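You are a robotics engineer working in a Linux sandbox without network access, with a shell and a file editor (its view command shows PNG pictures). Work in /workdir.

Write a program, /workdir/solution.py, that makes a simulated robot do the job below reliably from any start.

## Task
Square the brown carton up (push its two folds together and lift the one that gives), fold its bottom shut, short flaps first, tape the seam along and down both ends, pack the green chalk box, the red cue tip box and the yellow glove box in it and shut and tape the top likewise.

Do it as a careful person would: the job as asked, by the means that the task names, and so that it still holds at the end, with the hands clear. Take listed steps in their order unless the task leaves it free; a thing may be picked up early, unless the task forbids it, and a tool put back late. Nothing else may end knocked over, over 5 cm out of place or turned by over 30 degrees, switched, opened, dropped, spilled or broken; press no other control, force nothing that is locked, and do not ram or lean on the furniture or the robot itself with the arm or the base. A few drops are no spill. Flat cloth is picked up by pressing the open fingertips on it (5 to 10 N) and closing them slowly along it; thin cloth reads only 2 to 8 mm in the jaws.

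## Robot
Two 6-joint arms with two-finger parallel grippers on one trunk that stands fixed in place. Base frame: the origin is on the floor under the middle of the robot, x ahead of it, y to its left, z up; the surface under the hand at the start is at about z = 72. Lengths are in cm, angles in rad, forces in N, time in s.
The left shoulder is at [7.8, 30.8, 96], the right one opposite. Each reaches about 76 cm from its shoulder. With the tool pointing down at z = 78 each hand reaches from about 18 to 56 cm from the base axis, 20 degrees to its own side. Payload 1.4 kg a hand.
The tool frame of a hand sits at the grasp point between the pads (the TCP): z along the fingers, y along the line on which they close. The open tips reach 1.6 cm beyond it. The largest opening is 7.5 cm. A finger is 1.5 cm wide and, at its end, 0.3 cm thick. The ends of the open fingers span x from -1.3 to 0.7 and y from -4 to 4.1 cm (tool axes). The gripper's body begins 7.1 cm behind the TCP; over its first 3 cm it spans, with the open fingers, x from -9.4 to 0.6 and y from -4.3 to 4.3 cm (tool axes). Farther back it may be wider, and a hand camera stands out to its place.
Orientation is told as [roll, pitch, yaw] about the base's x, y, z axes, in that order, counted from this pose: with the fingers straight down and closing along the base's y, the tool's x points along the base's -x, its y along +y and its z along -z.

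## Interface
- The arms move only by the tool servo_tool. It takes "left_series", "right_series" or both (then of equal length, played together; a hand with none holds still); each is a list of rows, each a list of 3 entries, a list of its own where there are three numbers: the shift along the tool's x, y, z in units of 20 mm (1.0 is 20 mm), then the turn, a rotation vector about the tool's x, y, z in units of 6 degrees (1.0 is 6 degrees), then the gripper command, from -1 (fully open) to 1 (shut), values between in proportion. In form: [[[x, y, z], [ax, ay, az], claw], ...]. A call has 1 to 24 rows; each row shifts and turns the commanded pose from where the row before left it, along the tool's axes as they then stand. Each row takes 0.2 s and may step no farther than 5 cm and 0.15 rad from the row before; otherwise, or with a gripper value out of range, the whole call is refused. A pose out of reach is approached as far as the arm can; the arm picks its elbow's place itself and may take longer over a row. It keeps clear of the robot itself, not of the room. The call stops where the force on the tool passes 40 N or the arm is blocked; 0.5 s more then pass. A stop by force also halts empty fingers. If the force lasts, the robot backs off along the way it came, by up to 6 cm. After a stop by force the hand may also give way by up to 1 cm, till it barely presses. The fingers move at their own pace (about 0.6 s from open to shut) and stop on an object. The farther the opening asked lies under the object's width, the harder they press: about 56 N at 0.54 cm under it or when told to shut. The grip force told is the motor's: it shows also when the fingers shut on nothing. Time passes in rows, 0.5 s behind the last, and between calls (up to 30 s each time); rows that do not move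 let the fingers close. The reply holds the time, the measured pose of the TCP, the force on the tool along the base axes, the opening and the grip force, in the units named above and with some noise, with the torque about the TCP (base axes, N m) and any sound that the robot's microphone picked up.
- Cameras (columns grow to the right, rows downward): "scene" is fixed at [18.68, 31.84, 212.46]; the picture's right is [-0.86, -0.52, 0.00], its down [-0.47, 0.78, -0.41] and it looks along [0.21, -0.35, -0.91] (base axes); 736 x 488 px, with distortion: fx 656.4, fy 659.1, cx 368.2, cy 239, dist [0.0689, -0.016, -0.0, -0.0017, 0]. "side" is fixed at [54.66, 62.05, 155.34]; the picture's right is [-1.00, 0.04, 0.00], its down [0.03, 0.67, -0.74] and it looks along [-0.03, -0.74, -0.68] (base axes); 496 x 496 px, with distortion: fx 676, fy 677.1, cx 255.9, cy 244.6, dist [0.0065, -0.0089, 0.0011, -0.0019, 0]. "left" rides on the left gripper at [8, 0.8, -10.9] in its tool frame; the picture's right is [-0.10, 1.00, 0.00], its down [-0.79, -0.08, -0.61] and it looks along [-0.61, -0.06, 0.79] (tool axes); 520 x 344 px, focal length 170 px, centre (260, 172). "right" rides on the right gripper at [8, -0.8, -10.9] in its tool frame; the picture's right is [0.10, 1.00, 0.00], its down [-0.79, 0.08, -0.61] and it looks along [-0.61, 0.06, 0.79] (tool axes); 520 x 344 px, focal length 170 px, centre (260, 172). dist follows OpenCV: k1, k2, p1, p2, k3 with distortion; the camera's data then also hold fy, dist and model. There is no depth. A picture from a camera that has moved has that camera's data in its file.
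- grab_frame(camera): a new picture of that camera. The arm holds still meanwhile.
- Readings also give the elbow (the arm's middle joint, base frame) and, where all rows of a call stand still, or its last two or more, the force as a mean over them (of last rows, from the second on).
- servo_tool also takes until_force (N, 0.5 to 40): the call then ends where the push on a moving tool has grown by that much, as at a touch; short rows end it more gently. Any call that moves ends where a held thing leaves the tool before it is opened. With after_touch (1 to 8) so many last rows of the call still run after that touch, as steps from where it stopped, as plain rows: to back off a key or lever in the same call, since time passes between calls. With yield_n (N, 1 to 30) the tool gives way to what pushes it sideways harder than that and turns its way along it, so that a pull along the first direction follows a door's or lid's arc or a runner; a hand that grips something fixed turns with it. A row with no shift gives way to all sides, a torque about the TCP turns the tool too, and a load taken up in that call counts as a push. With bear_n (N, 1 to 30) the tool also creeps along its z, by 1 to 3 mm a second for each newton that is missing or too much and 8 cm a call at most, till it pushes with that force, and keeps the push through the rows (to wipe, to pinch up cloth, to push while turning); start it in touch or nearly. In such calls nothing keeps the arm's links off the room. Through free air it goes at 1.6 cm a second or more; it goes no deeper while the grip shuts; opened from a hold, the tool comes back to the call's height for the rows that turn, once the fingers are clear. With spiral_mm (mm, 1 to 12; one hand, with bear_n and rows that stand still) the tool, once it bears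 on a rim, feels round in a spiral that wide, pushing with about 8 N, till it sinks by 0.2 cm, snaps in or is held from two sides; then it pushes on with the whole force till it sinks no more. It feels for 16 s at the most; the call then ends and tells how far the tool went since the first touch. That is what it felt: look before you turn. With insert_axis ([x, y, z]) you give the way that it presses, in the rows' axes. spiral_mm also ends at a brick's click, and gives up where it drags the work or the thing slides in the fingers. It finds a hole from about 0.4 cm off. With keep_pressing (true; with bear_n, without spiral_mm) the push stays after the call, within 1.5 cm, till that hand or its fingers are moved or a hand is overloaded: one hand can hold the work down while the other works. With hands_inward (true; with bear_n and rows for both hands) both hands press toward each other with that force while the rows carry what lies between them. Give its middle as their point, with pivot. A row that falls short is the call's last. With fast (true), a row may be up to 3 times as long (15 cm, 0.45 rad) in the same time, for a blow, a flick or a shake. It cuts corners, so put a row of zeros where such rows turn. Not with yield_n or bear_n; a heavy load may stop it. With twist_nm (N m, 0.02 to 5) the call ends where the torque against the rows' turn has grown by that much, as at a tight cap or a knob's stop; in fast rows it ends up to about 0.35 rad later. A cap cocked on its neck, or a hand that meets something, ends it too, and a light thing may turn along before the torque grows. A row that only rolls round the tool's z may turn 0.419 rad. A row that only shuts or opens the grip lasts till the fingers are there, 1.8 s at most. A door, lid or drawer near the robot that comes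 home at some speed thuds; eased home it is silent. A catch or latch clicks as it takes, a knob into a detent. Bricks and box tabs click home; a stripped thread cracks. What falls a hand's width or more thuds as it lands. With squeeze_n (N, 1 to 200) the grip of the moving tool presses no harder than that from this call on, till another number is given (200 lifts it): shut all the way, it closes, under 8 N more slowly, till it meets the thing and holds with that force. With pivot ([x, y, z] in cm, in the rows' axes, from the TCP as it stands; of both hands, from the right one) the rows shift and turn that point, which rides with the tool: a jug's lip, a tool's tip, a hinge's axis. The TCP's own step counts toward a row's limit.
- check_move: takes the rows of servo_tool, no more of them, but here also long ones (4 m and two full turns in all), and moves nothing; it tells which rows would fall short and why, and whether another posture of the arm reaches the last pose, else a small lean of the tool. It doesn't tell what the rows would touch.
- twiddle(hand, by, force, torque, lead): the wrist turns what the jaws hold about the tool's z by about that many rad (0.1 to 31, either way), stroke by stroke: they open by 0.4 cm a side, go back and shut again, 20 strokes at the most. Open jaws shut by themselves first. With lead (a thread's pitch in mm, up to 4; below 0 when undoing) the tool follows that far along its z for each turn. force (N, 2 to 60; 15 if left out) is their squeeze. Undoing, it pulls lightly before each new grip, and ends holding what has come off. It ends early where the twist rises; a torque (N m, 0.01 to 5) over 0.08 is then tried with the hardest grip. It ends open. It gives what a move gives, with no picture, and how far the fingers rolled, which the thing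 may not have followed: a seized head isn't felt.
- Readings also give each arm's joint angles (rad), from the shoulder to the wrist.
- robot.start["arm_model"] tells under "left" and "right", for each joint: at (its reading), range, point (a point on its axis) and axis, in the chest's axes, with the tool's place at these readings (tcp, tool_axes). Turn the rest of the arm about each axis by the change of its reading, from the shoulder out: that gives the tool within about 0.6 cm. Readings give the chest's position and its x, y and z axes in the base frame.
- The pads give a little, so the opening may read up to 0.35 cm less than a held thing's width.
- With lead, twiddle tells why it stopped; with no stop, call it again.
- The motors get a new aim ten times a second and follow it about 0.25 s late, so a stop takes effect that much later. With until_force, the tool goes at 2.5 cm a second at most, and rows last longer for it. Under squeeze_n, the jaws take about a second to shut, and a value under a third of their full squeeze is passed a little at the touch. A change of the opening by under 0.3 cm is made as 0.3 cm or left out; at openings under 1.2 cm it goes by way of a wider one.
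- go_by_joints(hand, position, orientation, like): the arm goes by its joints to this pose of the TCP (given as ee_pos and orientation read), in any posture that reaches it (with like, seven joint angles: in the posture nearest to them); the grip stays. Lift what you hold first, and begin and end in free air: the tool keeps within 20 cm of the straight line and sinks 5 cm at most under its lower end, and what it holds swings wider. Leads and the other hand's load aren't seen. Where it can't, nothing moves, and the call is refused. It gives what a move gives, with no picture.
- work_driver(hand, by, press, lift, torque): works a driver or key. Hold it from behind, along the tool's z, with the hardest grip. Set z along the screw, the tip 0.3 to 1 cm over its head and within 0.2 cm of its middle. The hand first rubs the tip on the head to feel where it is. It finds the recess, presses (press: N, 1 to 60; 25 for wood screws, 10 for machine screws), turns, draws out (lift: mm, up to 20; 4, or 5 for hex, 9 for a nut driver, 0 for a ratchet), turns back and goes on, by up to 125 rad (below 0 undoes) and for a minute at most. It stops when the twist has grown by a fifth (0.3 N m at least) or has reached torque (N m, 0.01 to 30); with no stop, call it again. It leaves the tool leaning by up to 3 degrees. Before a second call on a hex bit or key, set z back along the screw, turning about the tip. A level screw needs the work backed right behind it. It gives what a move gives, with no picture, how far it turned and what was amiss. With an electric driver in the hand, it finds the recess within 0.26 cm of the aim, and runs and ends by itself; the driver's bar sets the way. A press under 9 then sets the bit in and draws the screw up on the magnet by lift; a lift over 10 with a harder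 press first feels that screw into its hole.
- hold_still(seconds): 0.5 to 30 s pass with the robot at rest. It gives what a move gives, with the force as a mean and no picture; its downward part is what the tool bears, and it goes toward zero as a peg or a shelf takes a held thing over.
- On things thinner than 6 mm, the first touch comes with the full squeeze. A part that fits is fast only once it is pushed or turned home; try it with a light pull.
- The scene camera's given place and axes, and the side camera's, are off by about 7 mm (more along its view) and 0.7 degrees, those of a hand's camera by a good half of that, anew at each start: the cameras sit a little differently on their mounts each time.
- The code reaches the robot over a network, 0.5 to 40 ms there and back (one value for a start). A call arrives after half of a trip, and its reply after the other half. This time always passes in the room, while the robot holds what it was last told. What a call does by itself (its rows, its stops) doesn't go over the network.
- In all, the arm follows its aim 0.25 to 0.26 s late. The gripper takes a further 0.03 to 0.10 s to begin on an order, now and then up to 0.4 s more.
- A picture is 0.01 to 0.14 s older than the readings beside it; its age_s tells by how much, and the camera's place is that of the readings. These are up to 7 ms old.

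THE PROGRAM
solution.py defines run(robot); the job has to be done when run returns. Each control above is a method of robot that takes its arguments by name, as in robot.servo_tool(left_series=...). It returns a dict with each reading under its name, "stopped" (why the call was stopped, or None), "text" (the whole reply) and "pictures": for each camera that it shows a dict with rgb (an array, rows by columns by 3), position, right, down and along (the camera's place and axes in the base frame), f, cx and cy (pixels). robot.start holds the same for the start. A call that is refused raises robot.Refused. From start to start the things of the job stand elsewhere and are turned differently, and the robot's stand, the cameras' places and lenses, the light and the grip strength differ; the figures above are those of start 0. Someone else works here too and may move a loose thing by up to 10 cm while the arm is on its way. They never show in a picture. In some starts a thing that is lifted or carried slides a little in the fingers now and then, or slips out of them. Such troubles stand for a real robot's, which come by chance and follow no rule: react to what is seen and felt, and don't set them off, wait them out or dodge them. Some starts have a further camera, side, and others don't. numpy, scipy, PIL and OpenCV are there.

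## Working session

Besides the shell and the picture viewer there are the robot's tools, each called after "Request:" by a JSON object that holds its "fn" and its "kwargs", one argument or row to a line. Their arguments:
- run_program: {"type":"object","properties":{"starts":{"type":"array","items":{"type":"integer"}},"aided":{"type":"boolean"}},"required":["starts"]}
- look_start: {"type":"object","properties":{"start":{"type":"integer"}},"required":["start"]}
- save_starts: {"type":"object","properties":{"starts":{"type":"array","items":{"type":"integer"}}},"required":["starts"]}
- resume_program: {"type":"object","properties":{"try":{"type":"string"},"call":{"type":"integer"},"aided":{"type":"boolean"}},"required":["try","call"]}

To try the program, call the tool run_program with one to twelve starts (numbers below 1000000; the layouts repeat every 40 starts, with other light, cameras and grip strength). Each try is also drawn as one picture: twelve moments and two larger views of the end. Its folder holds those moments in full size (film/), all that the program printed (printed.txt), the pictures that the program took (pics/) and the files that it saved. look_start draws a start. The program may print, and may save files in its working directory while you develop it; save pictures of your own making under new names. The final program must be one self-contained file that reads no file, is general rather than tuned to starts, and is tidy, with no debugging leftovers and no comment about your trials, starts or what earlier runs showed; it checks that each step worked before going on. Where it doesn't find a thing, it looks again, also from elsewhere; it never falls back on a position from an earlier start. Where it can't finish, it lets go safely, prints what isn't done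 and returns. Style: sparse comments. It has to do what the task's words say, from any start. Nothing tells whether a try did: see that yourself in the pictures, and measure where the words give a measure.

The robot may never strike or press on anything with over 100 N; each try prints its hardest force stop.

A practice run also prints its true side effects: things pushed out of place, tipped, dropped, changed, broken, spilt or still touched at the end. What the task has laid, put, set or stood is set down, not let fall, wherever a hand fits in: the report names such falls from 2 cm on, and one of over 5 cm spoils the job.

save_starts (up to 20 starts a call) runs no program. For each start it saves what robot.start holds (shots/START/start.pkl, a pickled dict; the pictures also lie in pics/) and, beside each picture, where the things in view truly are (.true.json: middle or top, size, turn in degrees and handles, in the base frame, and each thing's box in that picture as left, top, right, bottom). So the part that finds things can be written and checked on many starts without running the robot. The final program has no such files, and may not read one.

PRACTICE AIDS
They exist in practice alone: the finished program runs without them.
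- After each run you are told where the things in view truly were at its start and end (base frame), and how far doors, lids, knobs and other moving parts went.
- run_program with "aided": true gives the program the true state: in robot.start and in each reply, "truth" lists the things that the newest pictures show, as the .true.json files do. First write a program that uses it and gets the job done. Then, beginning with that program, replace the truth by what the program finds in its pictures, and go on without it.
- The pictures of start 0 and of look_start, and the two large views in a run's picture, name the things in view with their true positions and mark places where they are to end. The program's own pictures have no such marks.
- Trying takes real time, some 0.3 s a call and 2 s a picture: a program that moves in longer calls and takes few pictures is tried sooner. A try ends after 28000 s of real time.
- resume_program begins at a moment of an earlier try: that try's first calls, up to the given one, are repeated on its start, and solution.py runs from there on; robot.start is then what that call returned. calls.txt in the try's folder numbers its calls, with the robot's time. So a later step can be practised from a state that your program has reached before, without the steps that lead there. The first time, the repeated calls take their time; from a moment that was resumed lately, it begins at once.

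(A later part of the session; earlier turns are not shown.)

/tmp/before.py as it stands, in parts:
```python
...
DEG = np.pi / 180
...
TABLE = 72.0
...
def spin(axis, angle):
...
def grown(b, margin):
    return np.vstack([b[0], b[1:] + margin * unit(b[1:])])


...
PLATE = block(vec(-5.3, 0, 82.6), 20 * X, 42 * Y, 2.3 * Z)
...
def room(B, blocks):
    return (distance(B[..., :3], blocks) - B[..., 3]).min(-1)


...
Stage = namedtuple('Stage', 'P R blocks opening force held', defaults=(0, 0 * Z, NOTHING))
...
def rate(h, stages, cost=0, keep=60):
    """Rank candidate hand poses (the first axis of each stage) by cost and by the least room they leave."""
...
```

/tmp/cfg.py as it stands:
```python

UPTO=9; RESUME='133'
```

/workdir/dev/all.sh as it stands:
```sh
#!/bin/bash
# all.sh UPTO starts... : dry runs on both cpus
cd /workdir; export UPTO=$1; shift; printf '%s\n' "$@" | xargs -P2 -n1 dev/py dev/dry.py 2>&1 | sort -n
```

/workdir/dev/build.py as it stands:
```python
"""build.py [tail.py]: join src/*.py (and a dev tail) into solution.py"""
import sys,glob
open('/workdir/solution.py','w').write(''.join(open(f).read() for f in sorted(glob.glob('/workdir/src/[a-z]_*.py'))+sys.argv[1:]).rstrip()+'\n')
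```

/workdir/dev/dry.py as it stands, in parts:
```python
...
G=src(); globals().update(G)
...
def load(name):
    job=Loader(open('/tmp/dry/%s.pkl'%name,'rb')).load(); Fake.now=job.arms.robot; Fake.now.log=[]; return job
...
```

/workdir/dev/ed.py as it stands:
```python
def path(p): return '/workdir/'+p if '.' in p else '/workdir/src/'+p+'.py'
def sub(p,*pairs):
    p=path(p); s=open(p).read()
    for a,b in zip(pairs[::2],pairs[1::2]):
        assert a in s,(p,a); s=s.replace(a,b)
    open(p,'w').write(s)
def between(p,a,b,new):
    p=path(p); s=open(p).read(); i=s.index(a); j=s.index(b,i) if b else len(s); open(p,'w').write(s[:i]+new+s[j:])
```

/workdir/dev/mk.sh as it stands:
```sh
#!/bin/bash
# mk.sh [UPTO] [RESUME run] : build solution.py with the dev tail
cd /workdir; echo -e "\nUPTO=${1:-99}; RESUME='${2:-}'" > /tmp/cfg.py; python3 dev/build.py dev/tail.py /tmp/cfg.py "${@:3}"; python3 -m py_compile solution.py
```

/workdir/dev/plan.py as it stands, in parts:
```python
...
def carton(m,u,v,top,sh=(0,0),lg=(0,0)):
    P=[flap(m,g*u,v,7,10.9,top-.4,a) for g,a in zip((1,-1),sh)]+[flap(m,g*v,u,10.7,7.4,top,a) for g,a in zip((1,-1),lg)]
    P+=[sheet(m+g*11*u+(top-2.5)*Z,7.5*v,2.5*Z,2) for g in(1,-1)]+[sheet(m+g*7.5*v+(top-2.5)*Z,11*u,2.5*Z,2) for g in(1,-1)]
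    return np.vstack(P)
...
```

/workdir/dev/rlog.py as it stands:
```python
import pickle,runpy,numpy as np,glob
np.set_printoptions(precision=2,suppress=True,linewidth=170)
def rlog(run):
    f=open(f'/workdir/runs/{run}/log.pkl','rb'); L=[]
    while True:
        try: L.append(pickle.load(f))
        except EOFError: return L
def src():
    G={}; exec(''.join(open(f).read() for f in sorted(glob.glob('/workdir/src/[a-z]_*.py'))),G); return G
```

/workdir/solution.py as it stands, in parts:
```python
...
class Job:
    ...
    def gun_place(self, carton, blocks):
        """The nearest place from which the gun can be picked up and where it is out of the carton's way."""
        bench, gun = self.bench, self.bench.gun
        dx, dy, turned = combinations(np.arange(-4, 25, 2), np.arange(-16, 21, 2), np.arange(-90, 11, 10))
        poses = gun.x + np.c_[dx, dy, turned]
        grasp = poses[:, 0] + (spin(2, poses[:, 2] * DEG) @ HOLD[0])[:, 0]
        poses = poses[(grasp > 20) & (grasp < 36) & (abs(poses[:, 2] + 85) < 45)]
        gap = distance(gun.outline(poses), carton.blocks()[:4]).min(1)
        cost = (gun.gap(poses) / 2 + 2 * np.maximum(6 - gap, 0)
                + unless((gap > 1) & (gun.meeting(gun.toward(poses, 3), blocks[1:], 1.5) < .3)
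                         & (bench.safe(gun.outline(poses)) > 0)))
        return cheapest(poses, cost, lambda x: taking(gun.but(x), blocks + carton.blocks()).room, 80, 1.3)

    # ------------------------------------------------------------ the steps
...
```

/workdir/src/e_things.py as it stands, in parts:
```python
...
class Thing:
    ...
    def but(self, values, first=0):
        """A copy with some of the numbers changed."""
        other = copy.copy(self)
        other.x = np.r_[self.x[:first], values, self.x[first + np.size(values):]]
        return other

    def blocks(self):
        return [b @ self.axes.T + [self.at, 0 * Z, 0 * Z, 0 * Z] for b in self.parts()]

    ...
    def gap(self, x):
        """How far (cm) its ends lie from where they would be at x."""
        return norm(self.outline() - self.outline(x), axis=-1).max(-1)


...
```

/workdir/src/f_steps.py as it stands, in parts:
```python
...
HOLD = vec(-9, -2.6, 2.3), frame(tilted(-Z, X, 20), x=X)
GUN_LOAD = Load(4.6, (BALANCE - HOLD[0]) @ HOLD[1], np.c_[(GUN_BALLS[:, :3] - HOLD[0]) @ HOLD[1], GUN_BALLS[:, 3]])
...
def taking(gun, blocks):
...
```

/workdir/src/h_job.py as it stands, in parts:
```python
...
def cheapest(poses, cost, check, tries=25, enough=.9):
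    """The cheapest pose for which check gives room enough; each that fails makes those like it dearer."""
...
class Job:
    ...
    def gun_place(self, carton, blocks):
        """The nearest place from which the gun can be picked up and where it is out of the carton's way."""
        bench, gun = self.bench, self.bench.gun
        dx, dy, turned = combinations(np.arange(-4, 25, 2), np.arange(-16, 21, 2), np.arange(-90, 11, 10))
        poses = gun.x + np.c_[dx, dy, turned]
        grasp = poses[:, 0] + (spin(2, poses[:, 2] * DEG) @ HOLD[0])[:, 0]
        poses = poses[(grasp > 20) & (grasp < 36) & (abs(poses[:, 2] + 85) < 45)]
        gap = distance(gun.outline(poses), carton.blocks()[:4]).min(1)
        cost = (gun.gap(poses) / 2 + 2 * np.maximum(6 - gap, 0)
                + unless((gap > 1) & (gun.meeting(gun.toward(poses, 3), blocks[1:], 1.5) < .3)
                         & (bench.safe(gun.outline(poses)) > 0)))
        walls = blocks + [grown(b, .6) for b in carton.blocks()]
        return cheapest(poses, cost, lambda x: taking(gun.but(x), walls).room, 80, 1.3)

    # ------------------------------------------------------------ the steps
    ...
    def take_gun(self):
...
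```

```bash
cd /workdir && V=g dev/all.sh 99 8 | cut -c1-300; cat > /tmp/a.py <<'EOF'
from dry import *
np.set_printoptions(precision=1,suppress=True,linewidth=170)
import builtins
P=builtins.print
f=Job.gun_place
def g(s,c,bl):
    gun=s.bench.gun
    x=f(s,c,bl); P('  gun',gun.x,'goal',x,'room %.1f grown %.1f'%(taking(gun.but(x),bl+c.blocks()).room,taking(gun.but(x),bl+[grown(k,.6) for k in c.blocks()]).room)); return x
Job.gun_place=g
for n in ('8_4','8_10'):
    job=load(n); b=job.bench
    P(n,b.carton.x[:3],job.work,[(t.name[0],t.x) for t in b.boxes],taking(b.gun,b.blocks(b.gun)).room)
    try: job.take_gun()
    except Exception as e: P('ERR',e)
EOF
dev/py /tmp/a.py | uniq | cut -c1-170
```

```text
8 ok t963 pics174 cpu82 nudgi:2.3 takin:3.0 tapin:1.5 takin:-0.2 tapin:1.3 nudgi:2.2 
8_4 [ 42.4 -12.4 140. ] [ 42.4 -12.4 140. ] [('g', array([36.4, 10.6, 43. ])), ('r', array([ 54.,   7., 141.])), ('y', array([ 64.6,  -3.4, -45. ]))] -8.999990701675415
  gun [ 18.5 -38.9 -53. ] goal [  24.5  -48.9 -123. ] room 3.0 grown 3.0
8_10 [ 39.4 -20.7 140. ] [ 42.4  -6.  140. ] [('g', array([36.3, 13.4, 43. ])), ('r', array([ 54.,   7., 141.])), ('y', array([ 47.7,  -6.4, -45. ]))] -0.1511091709136964
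  gun [  24.5  -48.9 -123. ] goal [  24.5  -48.9 -123. ] room 0.4 grown -0.2
```

```bash
cd /workdir && grep -n "^Stage" -A75 src/a_geo.py | sed -n 1,100p; grep -n "^HOLD\|^GUN_LOAD" -A2 src/*.py
```

```text
301:Stage = namedtuple('Stage', 'P R blocks opening force held', defaults=(0, 0 * Z, NOTHING))
302-Options = namedtuple('Options', 'index room cost hulls')
303-# Orientations in which a hand has failed; the next plan prefers others.
304-SHUNNED = {h: [] for h in HANDS}
305-
306-
307-def worth(spare):
308-    return np.minimum(spare, 2.5) + 30 * np.minimum(spare - .3, 0)
309-
310-
311-def rate(h, stages, cost=0, keep=60):
312-    """Rank candidate hand poses (the first axis of each stage) by cost and by the least room they leave."""
313-    n = max(len(s.P) if s.P.ndim > 1 else 1 for s in stages)
314-    found = [joints(h, np.broadcast_to(s.P, (n, 3)), np.broadcast_to(s.R, (n, 3, 3))) for s in stages]
315-    index, cost = np.arange(n), cost + sum((np.exp(((stages[0].R * R).sum((-1, -2)) - 3) / .06) for R in SHUNNED[h]), np.zeros(n))
316-    spare = np.minimum(3, 10 * np.min([margin for _, margin in found], 0))
317-
318-    def prune(most):
319-        order = np.argsort(cost[index] - worth(spare))[:most]
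320-        order = order[spare[order] > min(0, spare[order].max() - .5)]
321-        return index[order], spare[order]
322-
323-    led = []
324-    index, spare = prune(n)
325-    for s, (Q, _) in zip(stages, found):
326-        led.append(Q.copy())
327-        if s.force.any():
328-            led[-1][index] += spring(h, chain(h, Q[index]), s.force)
329-            spare = np.minimum(spare, np.minimum(10 * slack(h, led[-1][index]), guard(h, led[-1][index], s.opening)) + .5)
330-        spare = np.minimum(spare, guard(h, Q[index], s.opening))
331-    for s, (Q, _) in zip(stages, found):
332-        index, spare = prune(1500)
333-        c = chain(h, Q[index])
334-        spare = np.minimum(spare, np.minimum(room(links(c), s.blocks), 3 * room(skin(c, s.opening, s.held), s.blocks)))
335-    index, spare = prune(keep)
336-    return Options(index, spare, cost[index], [hull(chain(h, Q[index]), s.opening, s.held) for s, Q in zip(stages, led)])
337-
338-
339-def pair(first, second, together):
340-    """The best two options and their room, given which of their stages happen together."""
341-    gap = np.min([[apart(one, second.hulls[j]) for one in first.hulls[i]] for i, j in together], 0)
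342-    a, b = first.room[:, None], second.room[None]
343-    spare = np.minimum(gap - 1, np.minimum(a, b))
344-    value = worth(spare) + .1 * (a + b) + .03 * np.minimum(gap, 8) - first.cost[:, None] - second.cost
345-    i, j = np.unravel_index(value.argmax(), value.shape)
346-    return first.index[i], second.index[j], spare[i, j]
src/f_steps.py:411:HOLD = vec(-9, -2.6, 2.3), frame(tilted(-Z, X, 20), x=X)
src/f_steps.py:412:GUN_LOAD = Load(4.6, (BALANCE - HOLD[0]) @ HOLD[1], np.c_[(GUN_BALLS[:, :3] - HOLD[0]) @ HOLD[1], GUN_BALLS[:, 3]])
src/f_steps.py-413-
src/f_steps.py-414-
```

```bash
cd /workdir && cat > /tmp/a.py <<'EOF'
from dry import *
np.set_printoptions(precision=0,suppress=True,linewidth=170)
import builtins
P_=builtins.print
oc=G['cheapest']; got={}
def ch(poses,cost,check,*a): got.update(poses=poses,cost=cost); return oc(poses,cost,check,*a)
G['cheapest']=ch
for n in range(40):
  for s in (4,10):
    job=load('%d_%d'%(n,s)); b=job.bench; gun=b.gun
    if taking(gun,b.blocks(gun)).room>.4: continue
    t=time.time(); x=job.gun_place(b.carton,b.blocks(gun,b.carton)); t1=time.time()-t
    bl=b.blocks(gun); ok=got['cost']<1e5; poses,cost=got['poses'][ok],got['cost'][ok]
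    t=time.time()
    A=spin(2,poses[:,2]*DEG); R,P=A@HOLD[1],poses*[1,1,0]+TABLE*Z+A@HOLD[0]
    o=rate('right',[Stage(P+7*Z,R,bl,6.5),Stage(P+.6*Z,R,bl,6.5),Stage(P,R,bl[1:],6.5),Stage(P+9*Z,R,bl+[PLATE],2,0*Z,GUN_LOAD.balls)],cost/10,1500)
    i=(5*np.minimum(o.room,1.3)-o.cost).argmax(); y=poses[o.index[i]]
    P_(n,s,'old gap%.0f r%.1f t%.1f | new gap%.0f r%.1f t%.1f'%(gun.gap(x),taking(gun.but(x),bl).room,t1,gun.gap(y),o.room[i],time.time()-t),'' if gun.but(x).gap(y)<1 else 'd%.0f'%gun.but(x).gap(y))
EOF
dev/py /tmp/a.py | cut -c1-100
```

```text
0 4 old gap28 r2.0 t0.2 | new gap24 r1.4 t0.0 d14
1 4 old gap21 r3.0 t0.1 | new gap15 r1.3 t0.0 d10
2 4 old gap19 r2.7 t0.1 | new gap16 r2.1 t0.0 d15
3 4 old gap28 r3.0 t0.1 | new gap24 r1.4 t0.0 d6
4 4 old gap18 r3.0 t0.1 | new gap15 r1.6 t0.0 d4
5 4 old gap19 r1.8 t0.1 | new gap19 r1.8 t0.0 
6 4 old gap25 r1.9 t0.1 | new gap22 r1.8 t0.1 d9
7 4 old gap16 r3.0 t0.1 | new gap14 r1.9 t0.0 d3
8 4 old gap28 r3.0 t0.1 | new gap20 r1.4 t0.0 d10
8 10 old gap0 r-0.2 t0.2 | new gap0 r-0.2 t0.0 
9 4 old gap29 r3.0 t0.1 | new gap21 r1.5 t0.0 d14
10 4 old gap16 r3.0 t0.1 | new gap11 r1.7 t0.0 d6
11 4 old gap25 r1.6 t0.1 | new gap24 r1.6 t0.0 d6
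12 4 old gap23 r3.0 t0.1 | new gap22 r2.1 t0.0 d8
13 4 old gap32 r1.9 t0.3 | new gap30 r1.5 t0.0 d8
14 4 old gap32 r-0.6 t0.5 | new gap30 r-3.4 t0.0 d2
15 4 old gap24 r3.0 t0.1 | new gap19 r1.8 t0.0 d5
16 4 old gap23 r1.5 t0.1 | new gap23 r1.5 t0.0 
17 4 old gap28 r1.9 t0.1 | new gap19 r1.7 t0.0 d12
18 4 old gap6 r2.2 t0.0 | new gap2 r1.5 t0.0 d4
19 4 old gap26 r1.4 t0.1 | new gap22 r1.5 t0.0 d13
20 4 old gap25 r2.5 t0.1 | new gap23 r1.6 t0.0 d5
21 4 old gap21 r1.8 t0.1 | new gap20 r1.7 t0.0 d5
22 4 old gap22 r3.0 t0.1 | new gap20 r1.8 t0.0 d3
23 4 old gap8 r1.6 t0.0 | new gap8 r1.6 t0.0 
24 4 old gap16 r3.0 t0.1 | new gap13 r1.7 t0.0 d4
25 4 old gap19 r1.5 t0.1 | new gap17 r1.8 t0.0 d2
26 4 old gap19 r1.7 t0.1 | new gap17 r2.3 t0.0 d8
27 4 old gap25 r3.0 t0.1 | new gap23 r2.2 t0.0 d8
28 4 old gap30 r2.1 t0.1 | new gap28 r2.2 t0.0 d8
29 4 old gap20 r3.0 t0.1 | new gap16 r1.5 t0.0 d12
30 4 old gap34 r3.0 t0.2 | new gap32 r1.3 t0.0 d3
31 4 old gap23 r3.0 t0.1 | new gap21 r2.3 t0.0 d3
32 4 old gap16 r3.0 t0.1 | new gap13 r1.3 t0.0 d8
33 4 old gap26 r3.0 t0.1 | new gap21 r1.4 t0.0 d9
34 4 old gap24 r3.0 t0.1 | new gap18 r1.7 t0.0 d8
35 4 old gap32 r3.0 t0.1 | new gap28 r1.5 t0.0 d22
36 4 old gap21 r2.4 t0.1 | new gap15 r1.4 t0.0 d27
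37 4 old gap20 r1.8 t0.1 | new gap18 r1.5 t0.0 d18
38 4 old gap21 r2.1 t0.1 | new gap19 r1.7 t0.0 d8
39 4 old gap18 r1.7 t0.1 | new gap17 r1.7 t0.0 d4
```

```bash
cd /workdir && cat > /tmp/e.py <<'EOF'
from ed import *
sub('h_job',
"""        walls = blocks + [grown(b, .6) for b in carton.blocks()]
        return cheapest(poses, cost, lambda x: taking(gun.but(x), walls).room, 80, 1.3)
""",
"""        return cheapest(poses, cost, lambda x: taking(gun.but(x), blocks + carton.blocks()).room, 80, 1.3)
""")
EOF
dev/py /tmp/e.py && V=g dev/all.sh 99 14 8 | cut -c1-300; diff -r /tmp/src_c29b src | grep -c "^[<>]"
```

```text
8 ok t970 pics180 cpu86 nudgi:0.4 takin:1.4 tapin:1.5 nudgi:2.7 takin:0.6 tapin:1.3 nudgi:2.4 
14 ok t1176 pics228 cpu167 towin:0.5 towin:0.4 nudgi:0.5 nudgi:2.2 takin:0.9 tapin:1.9 takin:0.9 tapin:1.5 nudgi:2.6 nudgi:0.9 towin:0.6 
23
```

```bash
cd /workdir && rm -rf /tmp/src_c30 && cp -r src /tmp/src_c30 && dev/mk.sh && tail -1 solution.py && df -h /workdir | tail -1
```

```text
UPTO=99; RESUME=''
/dev/vda        252G   74G  7.4G  91% /
```

Request:
{"fn": "run_program", "kwargs": {
  "starts": [354,355,356,357,358,359,360,361,362,363]
}}

```text
start 354: the program ran to its end; ended at 1518 s after 832 calls; force stops 0; side effects: none; picture: runs/135_start354/film.png
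truly, at the start (base frame, cm): brown carton middle [40.1, -26.9, 72.2], turned -153.0 degrees; green chalk box middle [47.8, -0.5, 73.4], turned 106.0 degrees; brown carton inside top [38.1, -22.9, 79.8], turned -153.0 degrees; red cue tip box middle [57.8, -12.2, 73.5], turned -124.0 degrees; yellow glove box middle [67.6, -18.3, 73.7], turned 138.0 degrees; brown carton back wall middle [26.7, -33.6, 73.1], turned to 178.0 degrees (shut 90.0, open 0.0); brown carton back top flap middle [30.7, -41.5, 73.1], turned to 0.0 degrees (shut 90.0, open 0.0); brown carton front top flap middle [44.1, -34.8, 72.2], turned to 0.0 degrees (shut 90.0, open 0.0); brown carton left top flap middle [47.1, -32.9, 72.8], turned to 0.0 degrees (shut 90.0, open 0.0); brown carton left wall middle [43.3, -25.3, 72.8], turned to 2.0 degrees (shut 90.0, open 0.0); brown carton back bottom flap middle [22.7, -25.6, 73.1], turned to 0.0 degrees (shut 90.0, open 0.0); brown carton right bottom flap middle [19.8, -27.6, 72.4], turned to -0.0 degrees (shut 90.0, open 0.0); brown carton front bottom flap middle [36.2, -18.9, 72.2], turned to 0.0 degrees (shut 90.0, open 0.0); brown carton left bottom flap middle [39.5, -17.7, 72.8], turned to 0.0 degrees (shut 90.0, open 0.0); red tape gun middle [25.3, -54.6, 74.9], turned -33.0 degrees; carton leaflet middle [67.1, -46.9, 85.3], turned -136.0 degrees
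truly, at the end (base frame, cm): brown carton middle [36.3, -17.8, 77.2], turned 135.0 degrees; green chalk box middle [45.7, -11.4, 74.0], turned 139.0 degrees; brown carton inside top [41.8, -12.4, 72.8], turned 135.0 degrees; red cue tip box middle [41.6, -16.1, 74.1], turned 136.0 degrees; yellow glove box middle [42.0, -11.9, 77.2], turned -133.0 degrees; brown carton front top flap middle [39.1, -15.1, 82.3], turned to 90.3 degrees (shut 90.0, open 0.0); brown carton left top flap middle [46.7, -17.6, 81.9], turned to 90.0 degrees (shut 90.0, open 0.0); brown carton back top flap middle [44.2, -9.4, 82.3], turned to 90.2 degrees (shut 90.0, open 0.0); brown carton right top flap middle [36.6, -6.9, 81.9], turned to 90.6 degrees (shut 90.0, open 0.0); brown carton left wall middle [49.5, -20.2, 77.2], turned to 87.9 degrees (shut 90.0, open 0.0); brown carton right wall middle [33.8, -4.3, 77.2], turned to 87.9 degrees (shut 90.0, open 0.0); brown carton front bottom flap middle [39.1, -15.1, 72.2], turned to 90.0 degrees (shut 90.0, open 0.0); red tape gun middle [26.2, -53.8, 74.9], turned -39.0 degrees; brown carton left bottom flap middle [46.7, -17.6, 72.5], turned to 89.7 degrees (shut 90.0, open 0.0); brown carton back wall middle [46.9, -6.7, 77.2], turned to 92.1 degrees (shut 90.0, open 0.0); brown carton right bottom flap middle [36.6, -6.9, 72.7], turned to 92.0 degrees (shut 90.0, open 0.0)
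truly, parts that move: brown carton back wall turns from 90 (shut) to 0 (open) degrees: 178 at the start, 45 to 178 on the way, 92.1 at the end; brown carton back top flap turns from 90 (shut) to 0 (open) degrees: 0 at the start, -0.2 to 90.3 on the way, 90.2 at the end; brown carton front top flap turns from 90 (shut) to 0 (open) degrees: 0 at the start, 0 to 90.3 on the way, 90.3 at the end; brown carton left top flap turns from 90 (shut) to 0 (open) degrees: 0 at the start, 0 to 144.1 on the way, 90 at the end; brown carton left wall turns from 90 (shut) to 0 (open) degrees: 2 at the start, 2 to 135 on the way, 87.9 at the end; brown carton back bottom flap turns from 90 (shut) to 0 (open) degrees: 0 at the start, -0.5 to 90.5 on the way, 90 at the end; brown carton right bottom flap turns from 90 (shut) to 0 (open) degrees: -0 at the start, -0 to 158.9 on the way, 92 at the end; brown carton front bottom flap turns from 90 (shut) to 0 (open) degrees: 0 at the start, -0.9 to 90.4 on the way, 90 at the end
END t1518

start 355: the program ran to its end; ended at 1500 s after 809 calls; force stops 0; side effects: none; picture: runs/135_start355/film.png
truly, at the start (base frame, cm): brown carton middle [38.5, -11.7, 72.2], turned -135.0 degrees; green chalk box middle [46.5, 18.0, 73.4], turned -167.0 degrees; brown carton inside top [35.4, -8.5, 79.8], turned -135.0 degrees; red cue tip box middle [65.9, -2.3, 73.5], turned -114.0 degrees; yellow glove box middle [52.9, 3.7, 73.7], turned -156.0 degrees; brown carton back wall middle [27.9, -22.3, 73.1], turned to 178.0 degrees (shut 90.0, open 0.0); brown carton back bottom flap middle [21.7, -16.0, 73.1], turned to 0.0 degrees (shut 90.0, open 0.0); brown carton front bottom flap middle [32.3, -5.4, 72.2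], turned to 0.0 degrees (shut 90.0, open 0.0); brown carton left wall middle [41.0, -9.2, 72.8], turned to 2.0 degrees (shut 90.0, open 0.0); brown carton left bottom flap middle [35.0, -3.2, 72.8], turned to 0.0 degrees (shut 90.0, open 0.0); brown carton back top flap middle [34.2, -28.5, 73.1], turned to 0.0 degrees (shut 90.0, open 0.0); brown carton front top flap middle [44.8, -17.9, 72.2], turned to 0.0 degrees (shut 90.0, open 0.0); brown carton left top flap middle [47.0, -15.2, 72.8], turned to 0.0 degrees (shut 90.0, open 0.0); red tape gun middle [9.1, -35.2, 74.9], turned -45.0 degrees; carton leaflet middle [57.2, -40.9, 85.3], turned -135.0 degrees
truly, at the end (base frame, cm): brown carton middle [36.5, -12.7, 77.2], turned 135.0 degrees; green chalk box middle [46.6, -7.0, 74.1], turned 134.0 degrees; brown carton inside top [41.8, -7.3, 72.8], turned 135.0 degrees; red cue tip box middle [42.0, -11.6, 74.2], turned -45.0 degrees; yellow glove box middle [41.3, -6.9, 77.1], turned -135.0 degrees; brown carton front top flap middle [39.1, -10.0, 82.3], turned to 90.3 degrees (shut 90.0, open 0.0); brown carton right top flap middle [36.5, -1.8, 81.8], turned to 92.1 degrees (shut 90.0, open 0.0); brown carton left top flap middle [46.8, -12.3, 81.9], turned to 90.2 degrees (shut 90.0, open 0.0); brown carton right wall middle [33.7, 0.8, 77.2], turned to 87.9 degrees (shut 90.0, open 0.0); brown carton back top flap middle [44.2, -4.1, 82.3], turned to 90.3 degrees (shut 90.0, open 0.0); red tape gun middle [12.0, -36.1, 74.9], turned -50.0 degrees; carton leaflet middle [57.2, -40.9, 85.3], turned -135.0 degrees; brown carton back wall middle [46.9, -1.4, 77.2], turned to 92.1 degrees (shut 90.0, open 0.0); brown carton left wall middle [49.6, -14.9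, 77.2], turned to 87.9 degrees (shut 90.0, open 0.0); brown carton front bottom flap middle [39.1, -10.0, 72.2], turned to 90.0 degrees (shut 90.0, open 0.0); brown carton left bottom flap middle [46.8, -12.3, 72.5], turned to 89.7 degrees (shut 90.0, open 0.0)
truly, parts that move: brown carton back wall turns from 90 (shut) to 0 (open) degrees: 178 at the start, 45 to 178 on the way, 92.1 at the end; brown carton back bottom flap turns from 90 (shut) to 0 (open) degrees: 0 at the start, -1.3 to 90.4 on the way, 90 at the end; brown carton front bottom flap turns from 90 (shut) to 0 (open) degrees: 0 at the start, -2.5 to 90.4 on the way, 90 at the end; brown carton left wall turns from 90 (shut) to 0 (open) degrees: 2 at the start, 2 to 135 on the way, 87.9 at the end; brown carton left bottom flap turns from 90 (shut) to 0 (open) degrees: 0 at the start, -0.8 to 150 on the way, 89.7 at the end; brown carton back top flap turns from 90 (shut) to 0 (open) degrees: 0 at the start, 0 to 90.3 on the way, 90.3 at the end; brown carton front top flap turns from 90 (shut) to 0 (open) degrees: 0 at the start, -0.5 to 90.3 on the way, 90.3 at the end; brown carton left top flap turns from 90 (shut) to 0 (open) degrees: 0 at the start, -0.1 to 144.1 on the way, 90.2 at the end
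END t1500

start 356: the program ran to its end; ended at 1372 s after 716 calls; force stops 0; side effects: none; picture: runs/135_start356/film.png
truly, at the start (base frame, cm): brown carton middle [39.8, -19.3, 72.2], turned -144.0 degrees; green chalk box middle [48.5, 2.5, 73.4], turned 143.0 degrees; brown carton inside top [37.2, -15.7, 79.8], turned -144.0 degrees; red cue tip box middle [59.4, -10.9, 73.5], turned 78.0 degrees; yellow glove box middle [70.9, -17.2, 73.7], turned -11.0 degrees; brown carton back wall middle [27.8, -28.2, 73.1], turned to 178.0 degrees (shut 90.0, open 0.0); brown carton back bottom flap middle [22.5, -21.0, 73.1], turned to 0.0 degrees (shut 90.0, open 0.0); brown carton back top flap middle [33.0, -35.3, 73.1], turned to 0.0 degrees (shut 90.0, open 0.0); brown carton left wall middle [42.7, -17.2, 72.8], turned to 2.0 degrees (shut 90.0, open 0.0); brown carton front bottom flap middle [34.6, -12.1, 72.2], turned to 0.0 degrees (shut 90.0, open 0.0); brown carton front top flap middle [45.1, -26.4, 72.2], turned to 0.0 degrees (shut 90.0, open 0.0); brown carton left bottom flap middle [37.6, -10.3, 72.8], turned to 0.0 degrees (shut 90.0, open 0.0); brown carton left top flap middle [47.7, -24.0, 72.8], turned to 0.0 degrees (shut 90.0, open 0.0); red tape gun middle [19.8, -50.8, 74.9], turned -60.0 degrees; carton leaflet middle [56.7, -56.7, 85.3], turned -142.0 degrees
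truly, at the end (base frame, cm): brown carton middle [48.2, -6.2, 77.2], turned -45.0 degrees; green chalk box middle [47.0, -11.4, 74.0], turned 138.0 degrees; brown carton inside top [42.8, -11.6, 72.8], turned -45.0 degrees; red cue tip box middle [42.8, -15.4, 74.1], turned -45.0 degrees; yellow glove box middle [43.4, -11.2, 77.1], turned -135.0 degrees; brown carton back top flap middle [40.5, -14.8, 82.3], turned to 90.3 degrees (shut 90.0, open 0.0); brown carton right top flap middle [48.1, -17.2, 81.9], turned to 90.0 degrees (shut 90.0, open 0.0); brown carton back wall middle [37.8, -17.5, 77.2], turned to 92.2 degrees (shut 90.0, open 0.0); brown carton left top flap middle [37.9, -6.5, 81.7], turned to 93.3 degrees (shut 90.0, open 0.0); brown carton front top flap middle [45.5, -8.9, 82.3], turned to 90.3 degrees (shut 90.0, open 0.0); brown carton right wall middle [50.9, -19.8, 77.2], turned to 87.8 degrees (shut 90.0, open 0.0); brown carton left wall middle [35.1, -3.9, 77.2], turned to 87.8 degrees (shut 90.0, open 0.0); brown carton back bottom flap middle [40.5, -14.8, 72.2], turned to 90.0 degrees (shut 90.0, open 0.0); red tape gun middle [20.2, -50.9, 74.9], turned -66.0 degrees; brown carton left bottom flap middle [37.9, -6.5, 72.5], turned to 89.7 degrees (shut 90.0, open 0.0); brown carton front bottom flap middle [45.5, -8.9, 72.2], turned to 90.0 degrees (shut 90.0, open 0.0)
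truly, parts that move: brown carton back wall turns from 90 (shut) to 0 (open) degrees: 178 at the start, 45 to 178 on the way, 92.2 at the end; brown carton back bottom flap turns from 90 (shut) to 0 (open) degrees: 0 at the start, -2.4 to 90.3 on the way, 90 at the end; brown carton back top flap turns from 90 (shut) to 0 (open) degrees: 0 at the start, -0.6 to 90.3 on the way, 90.3 at the end; brown carton left wall turns from 90 (shut) to 0 (open) degrees: 2 at the start, 2 to 135 on the way, 87.8 at the end; brown carton front bottom flap turns from 90 (shut) to 0 (open) degrees: 0 at the start, -1.1 to 90.3 on the way, 90 at the end; brown carton front top flap turns from 90 (shut) to 0 (open) degrees: 0 at the start, 0 to 90.4 on the way, 90.3 at the end; brown carton left bottom flap turns from 90 (shut) to 0 (open) degrees: 0 at the start, 0 to 150.5 on the way, 89.7 at the end; brown carton left top flap turns from 90 (shut) to 0 (open) degrees: 0 at the start, -2 to 155.8 on the way, 93.3 at the end
END t1372

start 357: the program ran to its end; ended at 1381 s after 736 calls; force stops 0; side effects: none; picture: runs/135_start357/film.png
truly, at the start (base frame, cm): brown carton middle [45.4, -3.1, 72.2], turned -119.0 degrees; green chalk box middle [51.0, 24.0, 73.4], turned -164.0 degrees; brown carton inside top [41.5, -1.0, 79.8], turned -119.0 degrees; red cue tip box middle [60.1, 17.5, 73.5], turned -132.0 degrees; yellow glove box middle [69.3, 3.4, 73.7], turned 151.0 degrees; brown carton back bottom flap middle [30.4, -12.0, 73.1], turned to 0.0 degrees (shut 90.0, open 0.0); brown carton back wall middle [38.2, -16.3, 73.1], turned to 178.0 degrees (shut 90.0, open 0.0); brown carton left bottom flap middle [39.7, 4.0, 72.8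], turned to 0.0 degrees (shut 90.0, open 0.0); brown carton front bottom flap middle [37.7, 1.1, 72.2], turned to 0.0 degrees (shut 90.0, open 0.0); brown carton back top flap middle [46.0, -20.6, 73.1], turned to 0.0 degrees (shut 90.0, open 0.0); brown carton left wall middle [47.1, -0.1, 72.8], turned to 2.0 degrees (shut 90.0, open 0.0); red tape gun middle [19.0, -29.0, 74.9], turned -33.0 degrees; brown carton front top flap middle [53.2, -7.4, 72.2], turned to 0.0 degrees (shut 90.0, open 0.0); brown carton left top flap middle [54.6, -4.2, 72.8], turned to 0.0 degrees (shut 90.0, open 0.0); carton leaflet middle [69.4, -28.1, 85.3], turned -129.0 degrees
truly, at the end (base frame, cm): brown carton middle [37.3, -12.0, 77.2], turned 138.0 degrees; green chalk box middle [46.2, -5.1, 74.0], turned 144.0 degrees; brown carton inside top [42.5, -6.3, 72.8], turned 138.0 degrees; red cue tip box middle [42.8, -10.5, 74.2], turned 143.0 degrees; yellow glove box middle [41.8, -5.5, 77.1], turned 46.0 degrees; brown carton right top flap middle [36.9, -1.0, 81.8], turned to 92.2 degrees (shut 90.0, open 0.0); red tape gun middle [19.3, -29.0, 74.9], turned -33.0 degrees; brown carton front top flap middle [39.9, -9.1, 82.3], turned to 90.3 degrees (shut 90.0, open 0.0); brown carton back top flap middle [44.7, -3.0, 82.3], turned to 90.3 degrees (shut 90.0, open 0.0); brown carton right wall middle [34.0, 1.4, 77.2], turned to 87.8 degrees (shut 90.0, open 0.0); brown carton left top flap middle [47.6, -11.1, 81.9], turned to 90.0 degrees (shut 90.0, open 0.0); brown carton back wall middle [47.2, -0.2, 77.2], turned to 92.2 degrees (shut 90.0, open 0.0); brown carton left wall middle [50.6, -13.6, 77.2], turned to 87.8 degrees (shut 90.0, open 0.0); brown carton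 front bottom flap middle [39.9, -9.1, 72.2], turned to 90.0 degrees (shut 90.0, open 0.0); brown carton back bottom flap middle [44.7, -3.0, 72.2], turned to 90.0 degrees (shut 90.0, open 0.0); brown carton left bottom flap middle [47.6, -11.1, 72.5], turned to 89.7 degrees (shut 90.0, open 0.0)
truly, parts that move: brown carton back bottom flap turns from 90 (shut) to 0 (open) degrees: 0 at the start, -0.6 to 90.4 on the way, 90 at the end; brown carton back wall turns from 90 (shut) to 0 (open) degrees: 178 at the start, 45 to 178 on the way, 92.2 at the end; brown carton left bottom flap turns from 90 (shut) to 0 (open) degrees: 0 at the start, -1.5 to 150.7 on the way, 89.7 at the end; brown carton front bottom flap turns from 90 (shut) to 0 (open) degrees: 0 at the start, -0.8 to 90.3 on the way, 90 at the end; brown carton back top flap turns from 90 (shut) to 0 (open) degrees: 0 at the start, -0.4 to 90.3 on the way, 90.3 at the end; brown carton left wall turns from 90 (shut) to 0 (open) degrees: 2 at the start, 2 to 135 on the way, 87.8 at the end; brown carton front top flap turns from 90 (shut) to 0 (open) degrees: 0 at the start, -0.6 to 90.3 on the way, 90.3 at the end; brown carton left top flap turns from 90 (shut) to 0 (open) degrees: 0 at the start, -0.2 to 144.1 on the way, 90 at the end
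Trouble: stopped in row 4 (left hand): the held thing left the tool; the commanded pose is now the measured one
Trouble: stopped in row 8 (right hand): the held thing left the tool; the commanded pose is now the measured one
END t1381

start 358: the program ran to its end; ended at 1395 s after 739 calls; force stops 0; side effects: none; picture: runs/135_start358/film.png
truly, at the start (base frame, cm): brown carton middle [33.1, -2.6, 72.2], turned -123.0 degrees; green chalk box middle [46.8, 14.9, 73.4], turned -79.0 degrees; brown carton inside top [29.4, -0.2, 79.8], turned -123.0 degrees; red cue tip box middle [60.6, 9.8, 73.5], turned -77.0 degrees; yellow glove box middle [54.8, -7.7, 73.7], turned 135.0 degrees; brown carton back wall middle [25.0, -15.2, 73.1], turned to 178.0 degrees (shut 90.0, open 0.0); brown carton back top flap middle [32.5, -20.0, 73.1], turned to 0.0 degrees (shut 90.0, open 0.0); brown carton front top flap middle [40.6, -7.4, 72.2], turned to 0.0 degrees (shut 90.0, open 0.0); brown carton left wall middle [35.0, 0.3, 72.8], turned to 2.0 degrees (shut 90.0, open 0.0); brown carton left top flap middle [42.2, -4.3, 72.8], turned to 0.0 degrees (shut 90.0, open 0.0); brown carton back bottom flap middle [17.5, -10.4, 73.1], turned to 0.0 degrees (shut 90.0, open 0.0); brown carton front bottom flap middle [25.7, 2.2, 72.2], turned to 0.0 degrees (shut 90.0, open 0.0); brown carton left bottom flap middle [27.9, 4.9, 72.8], turned to 0.0 degrees (shut 90.0, open 0.0); red tape gun middle [19.0, -32.5, 74.9], turned -36.0 degrees; carton leaflet middle [62.1, -29.9, 85.3], turned -131.0 degrees
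truly, at the end (base frame, cm): brown carton middle [33.6, -20.9, 77.2], turned 137.0 degrees; green chalk box middle [43.3, -15.2, 74.1], turned -45.0 degrees; brown carton inside top [38.9, -15.3, 72.8], turned 137.0 degrees; red cue tip box middle [39.2, -20.1, 74.2], turned -45.0 degrees; yellow glove box middle [38.9, -15.1, 77.1], turned 51.0 degrees; brown carton front top flap middle [36.2, -18.1, 82.3], turned to 90.3 degrees (shut 90.0, open 0.0); brown carton left top flap middle [44.0, -20.2, 81.9], turned to 90.0 degrees (shut 90.0, open 0.0); brown carton back top flap middle [41.2, -12.1, 82.3], turned to 89.9 degrees (shut 90.0, open 0.0); brown carton right top flap middle [33.4, -9.9, 81.7], turned to 92.9 degrees (shut 90.0, open 0.0); red tape gun middle [19.1, -32.9, 74.9], turned -35.0 degrees; brown carton left wall middle [46.8, -22.8, 77.2], turned to 87.9 degrees (shut 90.0, open 0.0); brown carton front bottom flap middle [36.2, -18.1, 72.2], turned to 90.0 degrees (shut 90.0, open 0.0); brown carton left bottom flap middle [44.0, -20.2, 72.5], turned to 89.7 degrees (shut 90.0, open 0.0); brown carton right wall middle [30.6, -7.4, 77.2], turned to 87.9 degrees (shut 90.0, open 0.0); brown carton back wall middle [43.8, -9.3, 77.2], turned to 92.1 degrees (shut 90.0, open 0.0); carton leaflet middle [62.3, -30.0, 85.3], turned -131.0 degrees
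truly, parts that move: brown carton back wall turns from 90 (shut) to 0 (open) degrees: 178 at the start, 45 to 178 on the way, 92.1 at the end; brown carton back top flap turns from 90 (shut) to 0 (open) degrees: 0 at the start, -3.8 to 90.3 on the way, 89.9 at the end; brown carton front top flap turns from 90 (shut) to 0 (open) degrees: 0 at the start, -0.5 to 90.3 on the way, 90.3 at the end; brown carton left wall turns from 90 (shut) to 0 (open) degrees: 2 at the start, 2 to 135 on the way, 87.9 at the end; brown carton left top flap turns from 90 (shut) to 0 (open) degrees: 0 at the start, 0 to 144.1 on the way, 90 at the end; brown carton back bottom flap turns from 90 (shut) to 0 (open) degrees: 0 at the start, -1.5 to 90.4 on the way, 90 at the end; brown carton front bottom flap turns from 90 (shut) to 0 (open) degrees: 0 at the start, -2.1 to 90.4 on the way, 90 at the end; brown carton left bottom flap turns from 90 (shut) to 0 (open) degrees: 0 at the start, -2 to 152.2 on the way, 89.7 at the end
Trouble: a flap does not go down
END t1395

start 359: the program ran to its end; ended at 1280 s after 652 calls; force stops 0; side effects: none; picture: runs/135_start359/film.png
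truly, at the start (base frame, cm): brown carton middle [48.4, 1.5, 72.2], turned -151.0 degrees; green chalk box middle [54.2, 26.2, 73.4], turned -164.0 degrees; brown carton inside top [46.2, 5.4, 79.8], turned -151.0 degrees; red cue tip box middle [66.1, 19.5, 73.5], turned -140.0 degrees; yellow glove box middle [72.9, 2.3, 73.7], turned 152.0 degrees; brown carton back wall middle [35.3, -5.8, 73.1], turned to 178.0 degrees (shut 90.0, open 0.0); brown carton back bottom flap middle [30.9, 1.9, 73.1], turned to 0.0 degrees (shut 90.0, open 0.0); brown carton back top flap middle [39.6, -13.6, 73.1], turned to 0.0 degrees (shut 90.0, open 0.0); brown carton right bottom flap middle [28.1, -0.2, 72.4], turned to -0.0 degrees (shut 90.0, open 0.0); brown carton front bottom flap middle [44.0, 9.3, 72.2], turned to 0.0 degrees (shut 90.0, open 0.0); brown carton left bottom flap middle [47.3, 10.6, 72.8], turned to 0.0 degrees (shut 90.0, open 0.0); brown carton front top flap middle [52.7, -6.2, 72.2], turned to 0.0 degrees (shut 90.0, open 0.0); brown carton left wall middle [51.4, 3.2, 72.8], turned to 2.0 degrees (shut 90.0, open 0.0); brown carton left top flap middle [55.6, -4.2, 72.8], turned to 0.0 degrees (shut 90.0, open 0.0); red tape gun middle [16.7, -28.4, 74.9], turned -61.0 degrees; carton leaflet middle [58.9, -29.5, 85.3], turned -130.0 degrees
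truly, at the end (base frame, cm): brown carton middle [34.6, -10.9, 77.2], turned 137.0 degrees; green chalk box middle [43.7, -4.5, 74.0], turned 142.0 degrees; red cue tip box middle [41.9, -11.0, 74.2], turned 140.0 degrees; yellow glove box middle [38.9, -5.1, 77.2], turned 43.0 degrees; brown carton right top flap middle [34.4, 0.0, 81.9], turned to 90.0 degrees (shut 90.0, open 0.0); brown carton front top flap middle [37.2, -8.2, 82.3], turned to 90.3 degrees (shut 90.0, open 0.0); brown carton back top flap middle [42.1, -2.2, 82.3], turned to 90.3 degrees (shut 90.0, open 0.0); red tape gun middle [16.6, -29.6, 74.9], turned -61.0 degrees; brown carton right wall middle [31.5, 2.5, 77.2], turned to 87.7 degrees (shut 90.0, open 0.0); brown carton left top flap middle [44.9, -10.3, 81.9], turned to 90.0 degrees (shut 90.0, open 0.0); brown carton back wall middle [44.7, 0.6, 77.2], turned to 92.3 degrees (shut 90.0, open 0.0); carton leaflet middle [59.2, -29.8, 85.3], turned -130.0 degrees; brown carton left wall middle [47.8, -12.8, 77.2], turned to 87.7 degrees (shut 90.0, open 0.0); brown carton front bottom flap middle [37.2, -8.2, 72.2], turned to 90.0 degrees (shut 90.0, open 0.0); brown carton left bottom flap middle [44.9, -10.3, 72.5], turned to 89.7 degrees (shut 90.0, open 0.0); brown carton back bottom flap middle [42.1, -2.2, 72.2], turned to 90.0 degrees (shut 90.0, open 0.0)
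truly, parts that move: brown carton back wall turns from 90 (shut) to 0 (open) degrees: 178 at the start, 45 to 178 on the way, 92.3 at the end; brown carton back bottom flap turns from 90 (shut) to 0 (open) degrees: 0 at the start, -1.2 to 90.4 on the way, 90 at the end; brown carton back top flap turns from 90 (shut) to 0 (open) degrees: 0 at the start, -0.3 to 90.3 on the way, 90.3 at the end; brown carton right bottom flap turns from 90 (shut) to 0 (open) degrees: -0 at the start, -0 to 156.7 on the way, 90.3 at the end; brown carton front bottom flap turns from 90 (shut) to 0 (open) degrees: 0 at the start, -1.7 to 90.3 on the way, 90 at the end; brown carton left bottom flap turns from 90 (shut) to 0 (open) degrees: 0 at the start, -2.1 to 149.9 on the way, 89.7 at the end; brown carton front top flap turns from 90 (shut) to 0 (open) degrees: 0 at the start, -1.1 to 90.3 on the way, 90.3 at the end; brown carton left wall turns from 90 (shut) to 0 (open) degrees: 2 at the start, 2 to 135 on the way, 87.7 at the end
END t1280

start 360: the program ran to its end; ended at 1370 s after 716 calls; force stops 0; side effects: none; picture: runs/135_start360/film.png
truly, at the start (base frame, cm): brown carton middle [50.3, -22.5, 72.2], turned -154.0 degrees; green chalk box middle [42.4, 1.7, 73.4], turned 29.0 degrees; brown carton inside top [48.4, -18.5, 79.8], turned -154.0 degrees; red cue tip box middle [56.1, 2.3, 73.5], turned -144.0 degrees; yellow glove box middle [68.5, -4.1, 73.7], turned -32.0 degrees; brown carton back wall middle [36.8, -29.0, 73.1], turned to 178.0 degrees (shut 90.0, open 0.0); brown carton back bottom flap middle [33.0, -21.0, 73.1], turned to 0.0 degrees (shut 90.0, open 0.0); brown carton back top flap middle [40.7, -37.0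, 73.1], turned to 0.0 degrees (shut 90.0, open 0.0); brown carton front bottom flap middle [46.5, -14.5, 72.2], turned to 0.0 degrees (shut 90.0, open 0.0); brown carton left wall middle [53.5, -21.0, 72.8], turned to 2.0 degrees (shut 90.0, open 0.0); brown carton left bottom flap middle [49.8, -13.3, 72.8], turned to 0.0 degrees (shut 90.0, open 0.0); brown carton front top flap middle [54.2, -30.5, 72.2], turned to 0.0 degrees (shut 90.0, open 0.0); brown carton left top flap middle [57.2, -28.6, 72.8], turned to 0.0 degrees (shut 90.0, open 0.0); red tape gun middle [17.5, -49.2, 74.9], turned -21.0 degrees; carton leaflet middle [72.9, -39.4, 85.3], turned -140.0 degrees
truly, at the end (base frame, cm): brown carton middle [46.9, -7.2, 77.2], turned -25.0 degrees; green chalk box middle [47.1, -12.3, 74.0], turned -19.0 degrees; brown carton inside top [43.6, -14.1, 72.8], turned -25.0 degrees; red cue tip box middle [46.0, -18.6, 74.2], turned 157.0 degrees; yellow glove box middle [44.0, -14.2, 77.1], turned -113.0 degrees; brown carton back top flap middle [42.6, -17.9, 82.3], turned to 90.3 degrees (shut 90.0, open 0.0); brown carton back wall middle [41.0, -21.4, 77.2], turned to 92.4 degrees (shut 90.0, open 0.0); brown carton left top flap middle [37.3, -11.0, 81.8], turned to 91.9 degrees (shut 90.0, open 0.0); brown carton right top flap middle [50.5, -17.5, 81.9], turned to 90.3 degrees (shut 90.0, open 0.0); brown carton front top flap middle [45.3, -10.6, 82.3], turned to 90.3 degrees (shut 90.0, open 0.0); brown carton left wall middle [33.8, -9.6, 77.2], turned to 87.6 degrees (shut 90.0, open 0.0); brown carton back bottom flap middle [42.6, -17.9, 72.2], turned to 90.0 degrees (shut 90.0, open 0.0); red tape gun middle [17.3, -48.4, 74.9], turned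 -32.0 degrees; brown carton right wall middle [54.1, -19.0, 77.2], turned to 87.6 degrees (shut 90.0, open 0.0); brown carton left bottom flap middle [37.3, -11.0, 72.5], turned to 89.7 degrees (shut 90.0, open 0.0); brown carton front bottom flap middle [45.3, -10.6, 72.2], turned to 90.0 degrees (shut 90.0, open 0.0)
truly, parts that move: brown carton back wall turns from 90 (shut) to 0 (open) degrees: 178 at the start, 45 to 178 on the way, 92.4 at the end; brown carton back bottom flap turns from 90 (shut) to 0 (open) degrees: 0 at the start, -2.6 to 90.4 on the way, 90 at the end; brown carton back top flap turns from 90 (shut) to 0 (open) degrees: 0 at the start, -0.5 to 90.3 on the way, 90.3 at the end; brown carton front bottom flap turns from 90 (shut) to 0 (open) degrees: 0 at the start, -1 to 90.3 on the way, 90 at the end; brown carton left wall turns from 90 (shut) to 0 (open) degrees: 2 at the start, 2 to 135 on the way, 87.6 at the end; brown carton left bottom flap turns from 90 (shut) to 0 (open) degrees: 0 at the start, -0.1 to 155.6 on the way, 89.7 at the end; brown carton front top flap turns from 90 (shut) to 0 (open) degrees: 0 at the start, -0.3 to 90.4 on the way, 90.3 at the end; brown carton left top flap turns from 90 (shut) to 0 (open) degrees: 0 at the start, 0 to 154 on the way, 91.9 at the end
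END t1370

start 361: the program ran to its end; ended at 1483 s after 797 calls; force stops 2, the hardest at 40 N; side effects: none; picture: runs/135_start361/film.png
truly, at the start (base frame, cm): brown carton middle [45.4, -18.8, 72.2], turned -119.0 degrees; green chalk box middle [56.8, 6.6, 73.4], turned -8.0 degrees; brown carton inside top [41.5, -16.7, 79.8], turned -119.0 degrees; red cue tip box middle [64.3, -4.2, 73.5], turned -147.0 degrees; yellow glove box middle [75.7, -15.9, 73.7], turned 136.0 degrees; brown carton back bottom flap middle [30.5, -27.7, 73.1], turned to 0.0 degrees (shut 90.0, open 0.0); brown carton back wall middle [38.3, -32.0, 73.1], turned to 178.0 degrees (shut 90.0, open 0.0); brown carton left bottom flap middle [39.6, -11.7, 72.8], turned to 0.0 degrees (shut 90.0, open 0.0); brown carton front bottom flap middle [37.6, -14.6, 72.2], turned to 0.0 degrees (shut 90.0, open 0.0); brown carton back top flap middle [46.1, -36.2, 73.1], turned to 0.0 degrees (shut 90.0, open 0.0); red tape gun middle [22.0, -46.0, 74.9], turned -46.0 degrees; brown carton left wall middle [47.1, -15.7, 72.8], turned to 2.0 degrees (shut 90.0, open 0.0); brown carton front top flap middle [53.2, -23.1, 72.2], turned to 0.0 degrees (shut 90.0, open 0.0); brown carton left top flap middle [54.6, -19.8, 72.8], turned to 0.0 degrees (shut 90.0, open 0.0); carton leaflet middle [61.0, -54.1, 85.3], turned -150.0 degrees
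truly, at the end (base frame, cm): brown carton middle [46.8, -3.5, 77.2], turned -41.0 degrees; green chalk box middle [45.7, -9.1, 74.1], turned -35.0 degrees; brown carton inside top [41.7, -9.3, 72.8], turned -41.0 degrees; red cue tip box middle [42.3, -14.0, 74.2], turned 140.0 degrees; yellow glove box middle [41.8, -9.1, 77.1], turned -130.0 degrees; brown carton back top flap middle [39.6, -12.6, 82.3], turned to 90.3 degrees (shut 90.0, open 0.0); brown carton back wall middle [37.1, -15.4, 77.2], turned to 92.1 degrees (shut 90.0, open 0.0); brown carton right top flap middle [47.4, -14.4, 81.9], turned to 90.1 degrees (shut 90.0, open 0.0); brown carton left top flap middle [36.4, -4.5, 81.7], turned to 93.5 degrees (shut 90.0, open 0.0); red tape gun middle [22.7, -45.3, 74.9], turned -53.0 degrees; brown carton front top flap middle [44.2, -6.4, 82.3], turned to 90.3 degrees (shut 90.0, open 0.0); brown carton left wall middle [33.5, -2.1, 77.2], turned to 87.9 degrees (shut 90.0, open 0.0); brown carton right wall middle [50.3, -16.8, 77.2], turned to 87.9 degrees (shut 90.0, open 0.0); brown carton back bottom flap middle [39.6, -12.6, 72.2], turned to 90.0 degrees (shut 90.0, open 0.0); brown carton left bottom flap middle [36.4, -4.5, 72.5], turned to 89.7 degrees (shut 90.0, open 0.0); brown carton front bottom flap middle [44.2, -6.4, 72.2], turned to 90.0 degrees (shut 90.0, open 0.0)
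truly, parts that move: brown carton back bottom flap turns from 90 (shut) to 0 (open) degrees: 0 at the start, -3.2 to 90.1 on the way, 90 at the end; brown carton back wall turns from 90 (shut) to 0 (open) degrees: 178 at the start, 45 to 178 on the way, 92.1 at the end; brown carton left bottom flap turns from 90 (shut) to 0 (open) degrees: 0 at the start, 0 to 152.2 on the way, 89.7 at the end; brown carton front bottom flap turns from 90 (shut) to 0 (open) degrees: 0 at the start, -1.3 to 90.4 on the way, 90 at the end; brown carton back top flap turns from 90 (shut) to 0 (open) degrees: 0 at the start, -1.7 to 90.3 on the way, 90.3 at the end; brown carton left wall turns from 90 (shut) to 0 (open) degrees: 2 at the start, 2 to 135 on the way, 87.9 at the end; brown carton front top flap turns from 90 (shut) to 0 (open) degrees: 0 at the start, 0 to 90.3 on the way, 90.3 at the end; brown carton left top flap turns from 90 (shut) to 0 (open) degrees: 0 at the start, 0 to 155.9 on the way, 93.5 at the end
Trouble: stopped in row 14 (left hand): the force on the tool passed its limit at 40 N (the readings are from after the stop); the commanded pose is now the measured one
Trouble: stopped in row 12 (left hand): the force on the tool passed its limit at 40 N (the readings are from after the stop); the commanded pose is now the measured one
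Trouble: the folds do not give
Trouble: the arms have no room for it
END t1482

start 362: the program ran to its end; ended at 1206 s after 629 calls; force stops 0; side effects: none; picture: runs/135_start362/film.png
truly, at the start (base frame, cm): brown carton middle [49.1, -1.1, 72.2], turned -135.0 degrees; green chalk box middle [50.1, 25.5, 73.4], turned 30.0 degrees; brown carton inside top [46.0, 2.1, 79.8], turned -135.0 degrees; red cue tip box middle [65.9, 17.1, 73.5], turned -142.0 degrees; yellow glove box middle [70.9, 5.9, 73.7], turned -83.0 degrees; brown carton back bottom flap middle [32.3, -5.4, 73.1], turned to 0.0 degrees (shut 90.0, open 0.0); brown carton left bottom flap middle [45.6, 7.4, 72.8], turned to 0.0 degrees (shut 90.0, open 0.0); brown carton back wall middle [38.5, -11.7, 73.1], turned to 178.0 degrees (shut 90.0, open 0.0); brown carton front bottom flap middle [42.9, 5.2, 72.2], turned to 0.0 degrees (shut 90.0, open 0.0); red tape gun middle [19.7, -24.6, 74.9], turned -45.0 degrees; brown carton back top flap middle [44.8, -17.9, 73.1], turned to 0.0 degrees (shut 90.0, open 0.0); brown carton left wall middle [51.6, 1.4, 72.8], turned to 2.0 degrees (shut 90.0, open 0.0); brown carton front top flap middle [55.4, -7.3, 72.2], turned to 0.0 degrees (shut 90.0, open 0.0); brown carton left top flap middle [57.6, -4.6, 72.8], turned to 0.0 degrees (shut 90.0, open 0.0)
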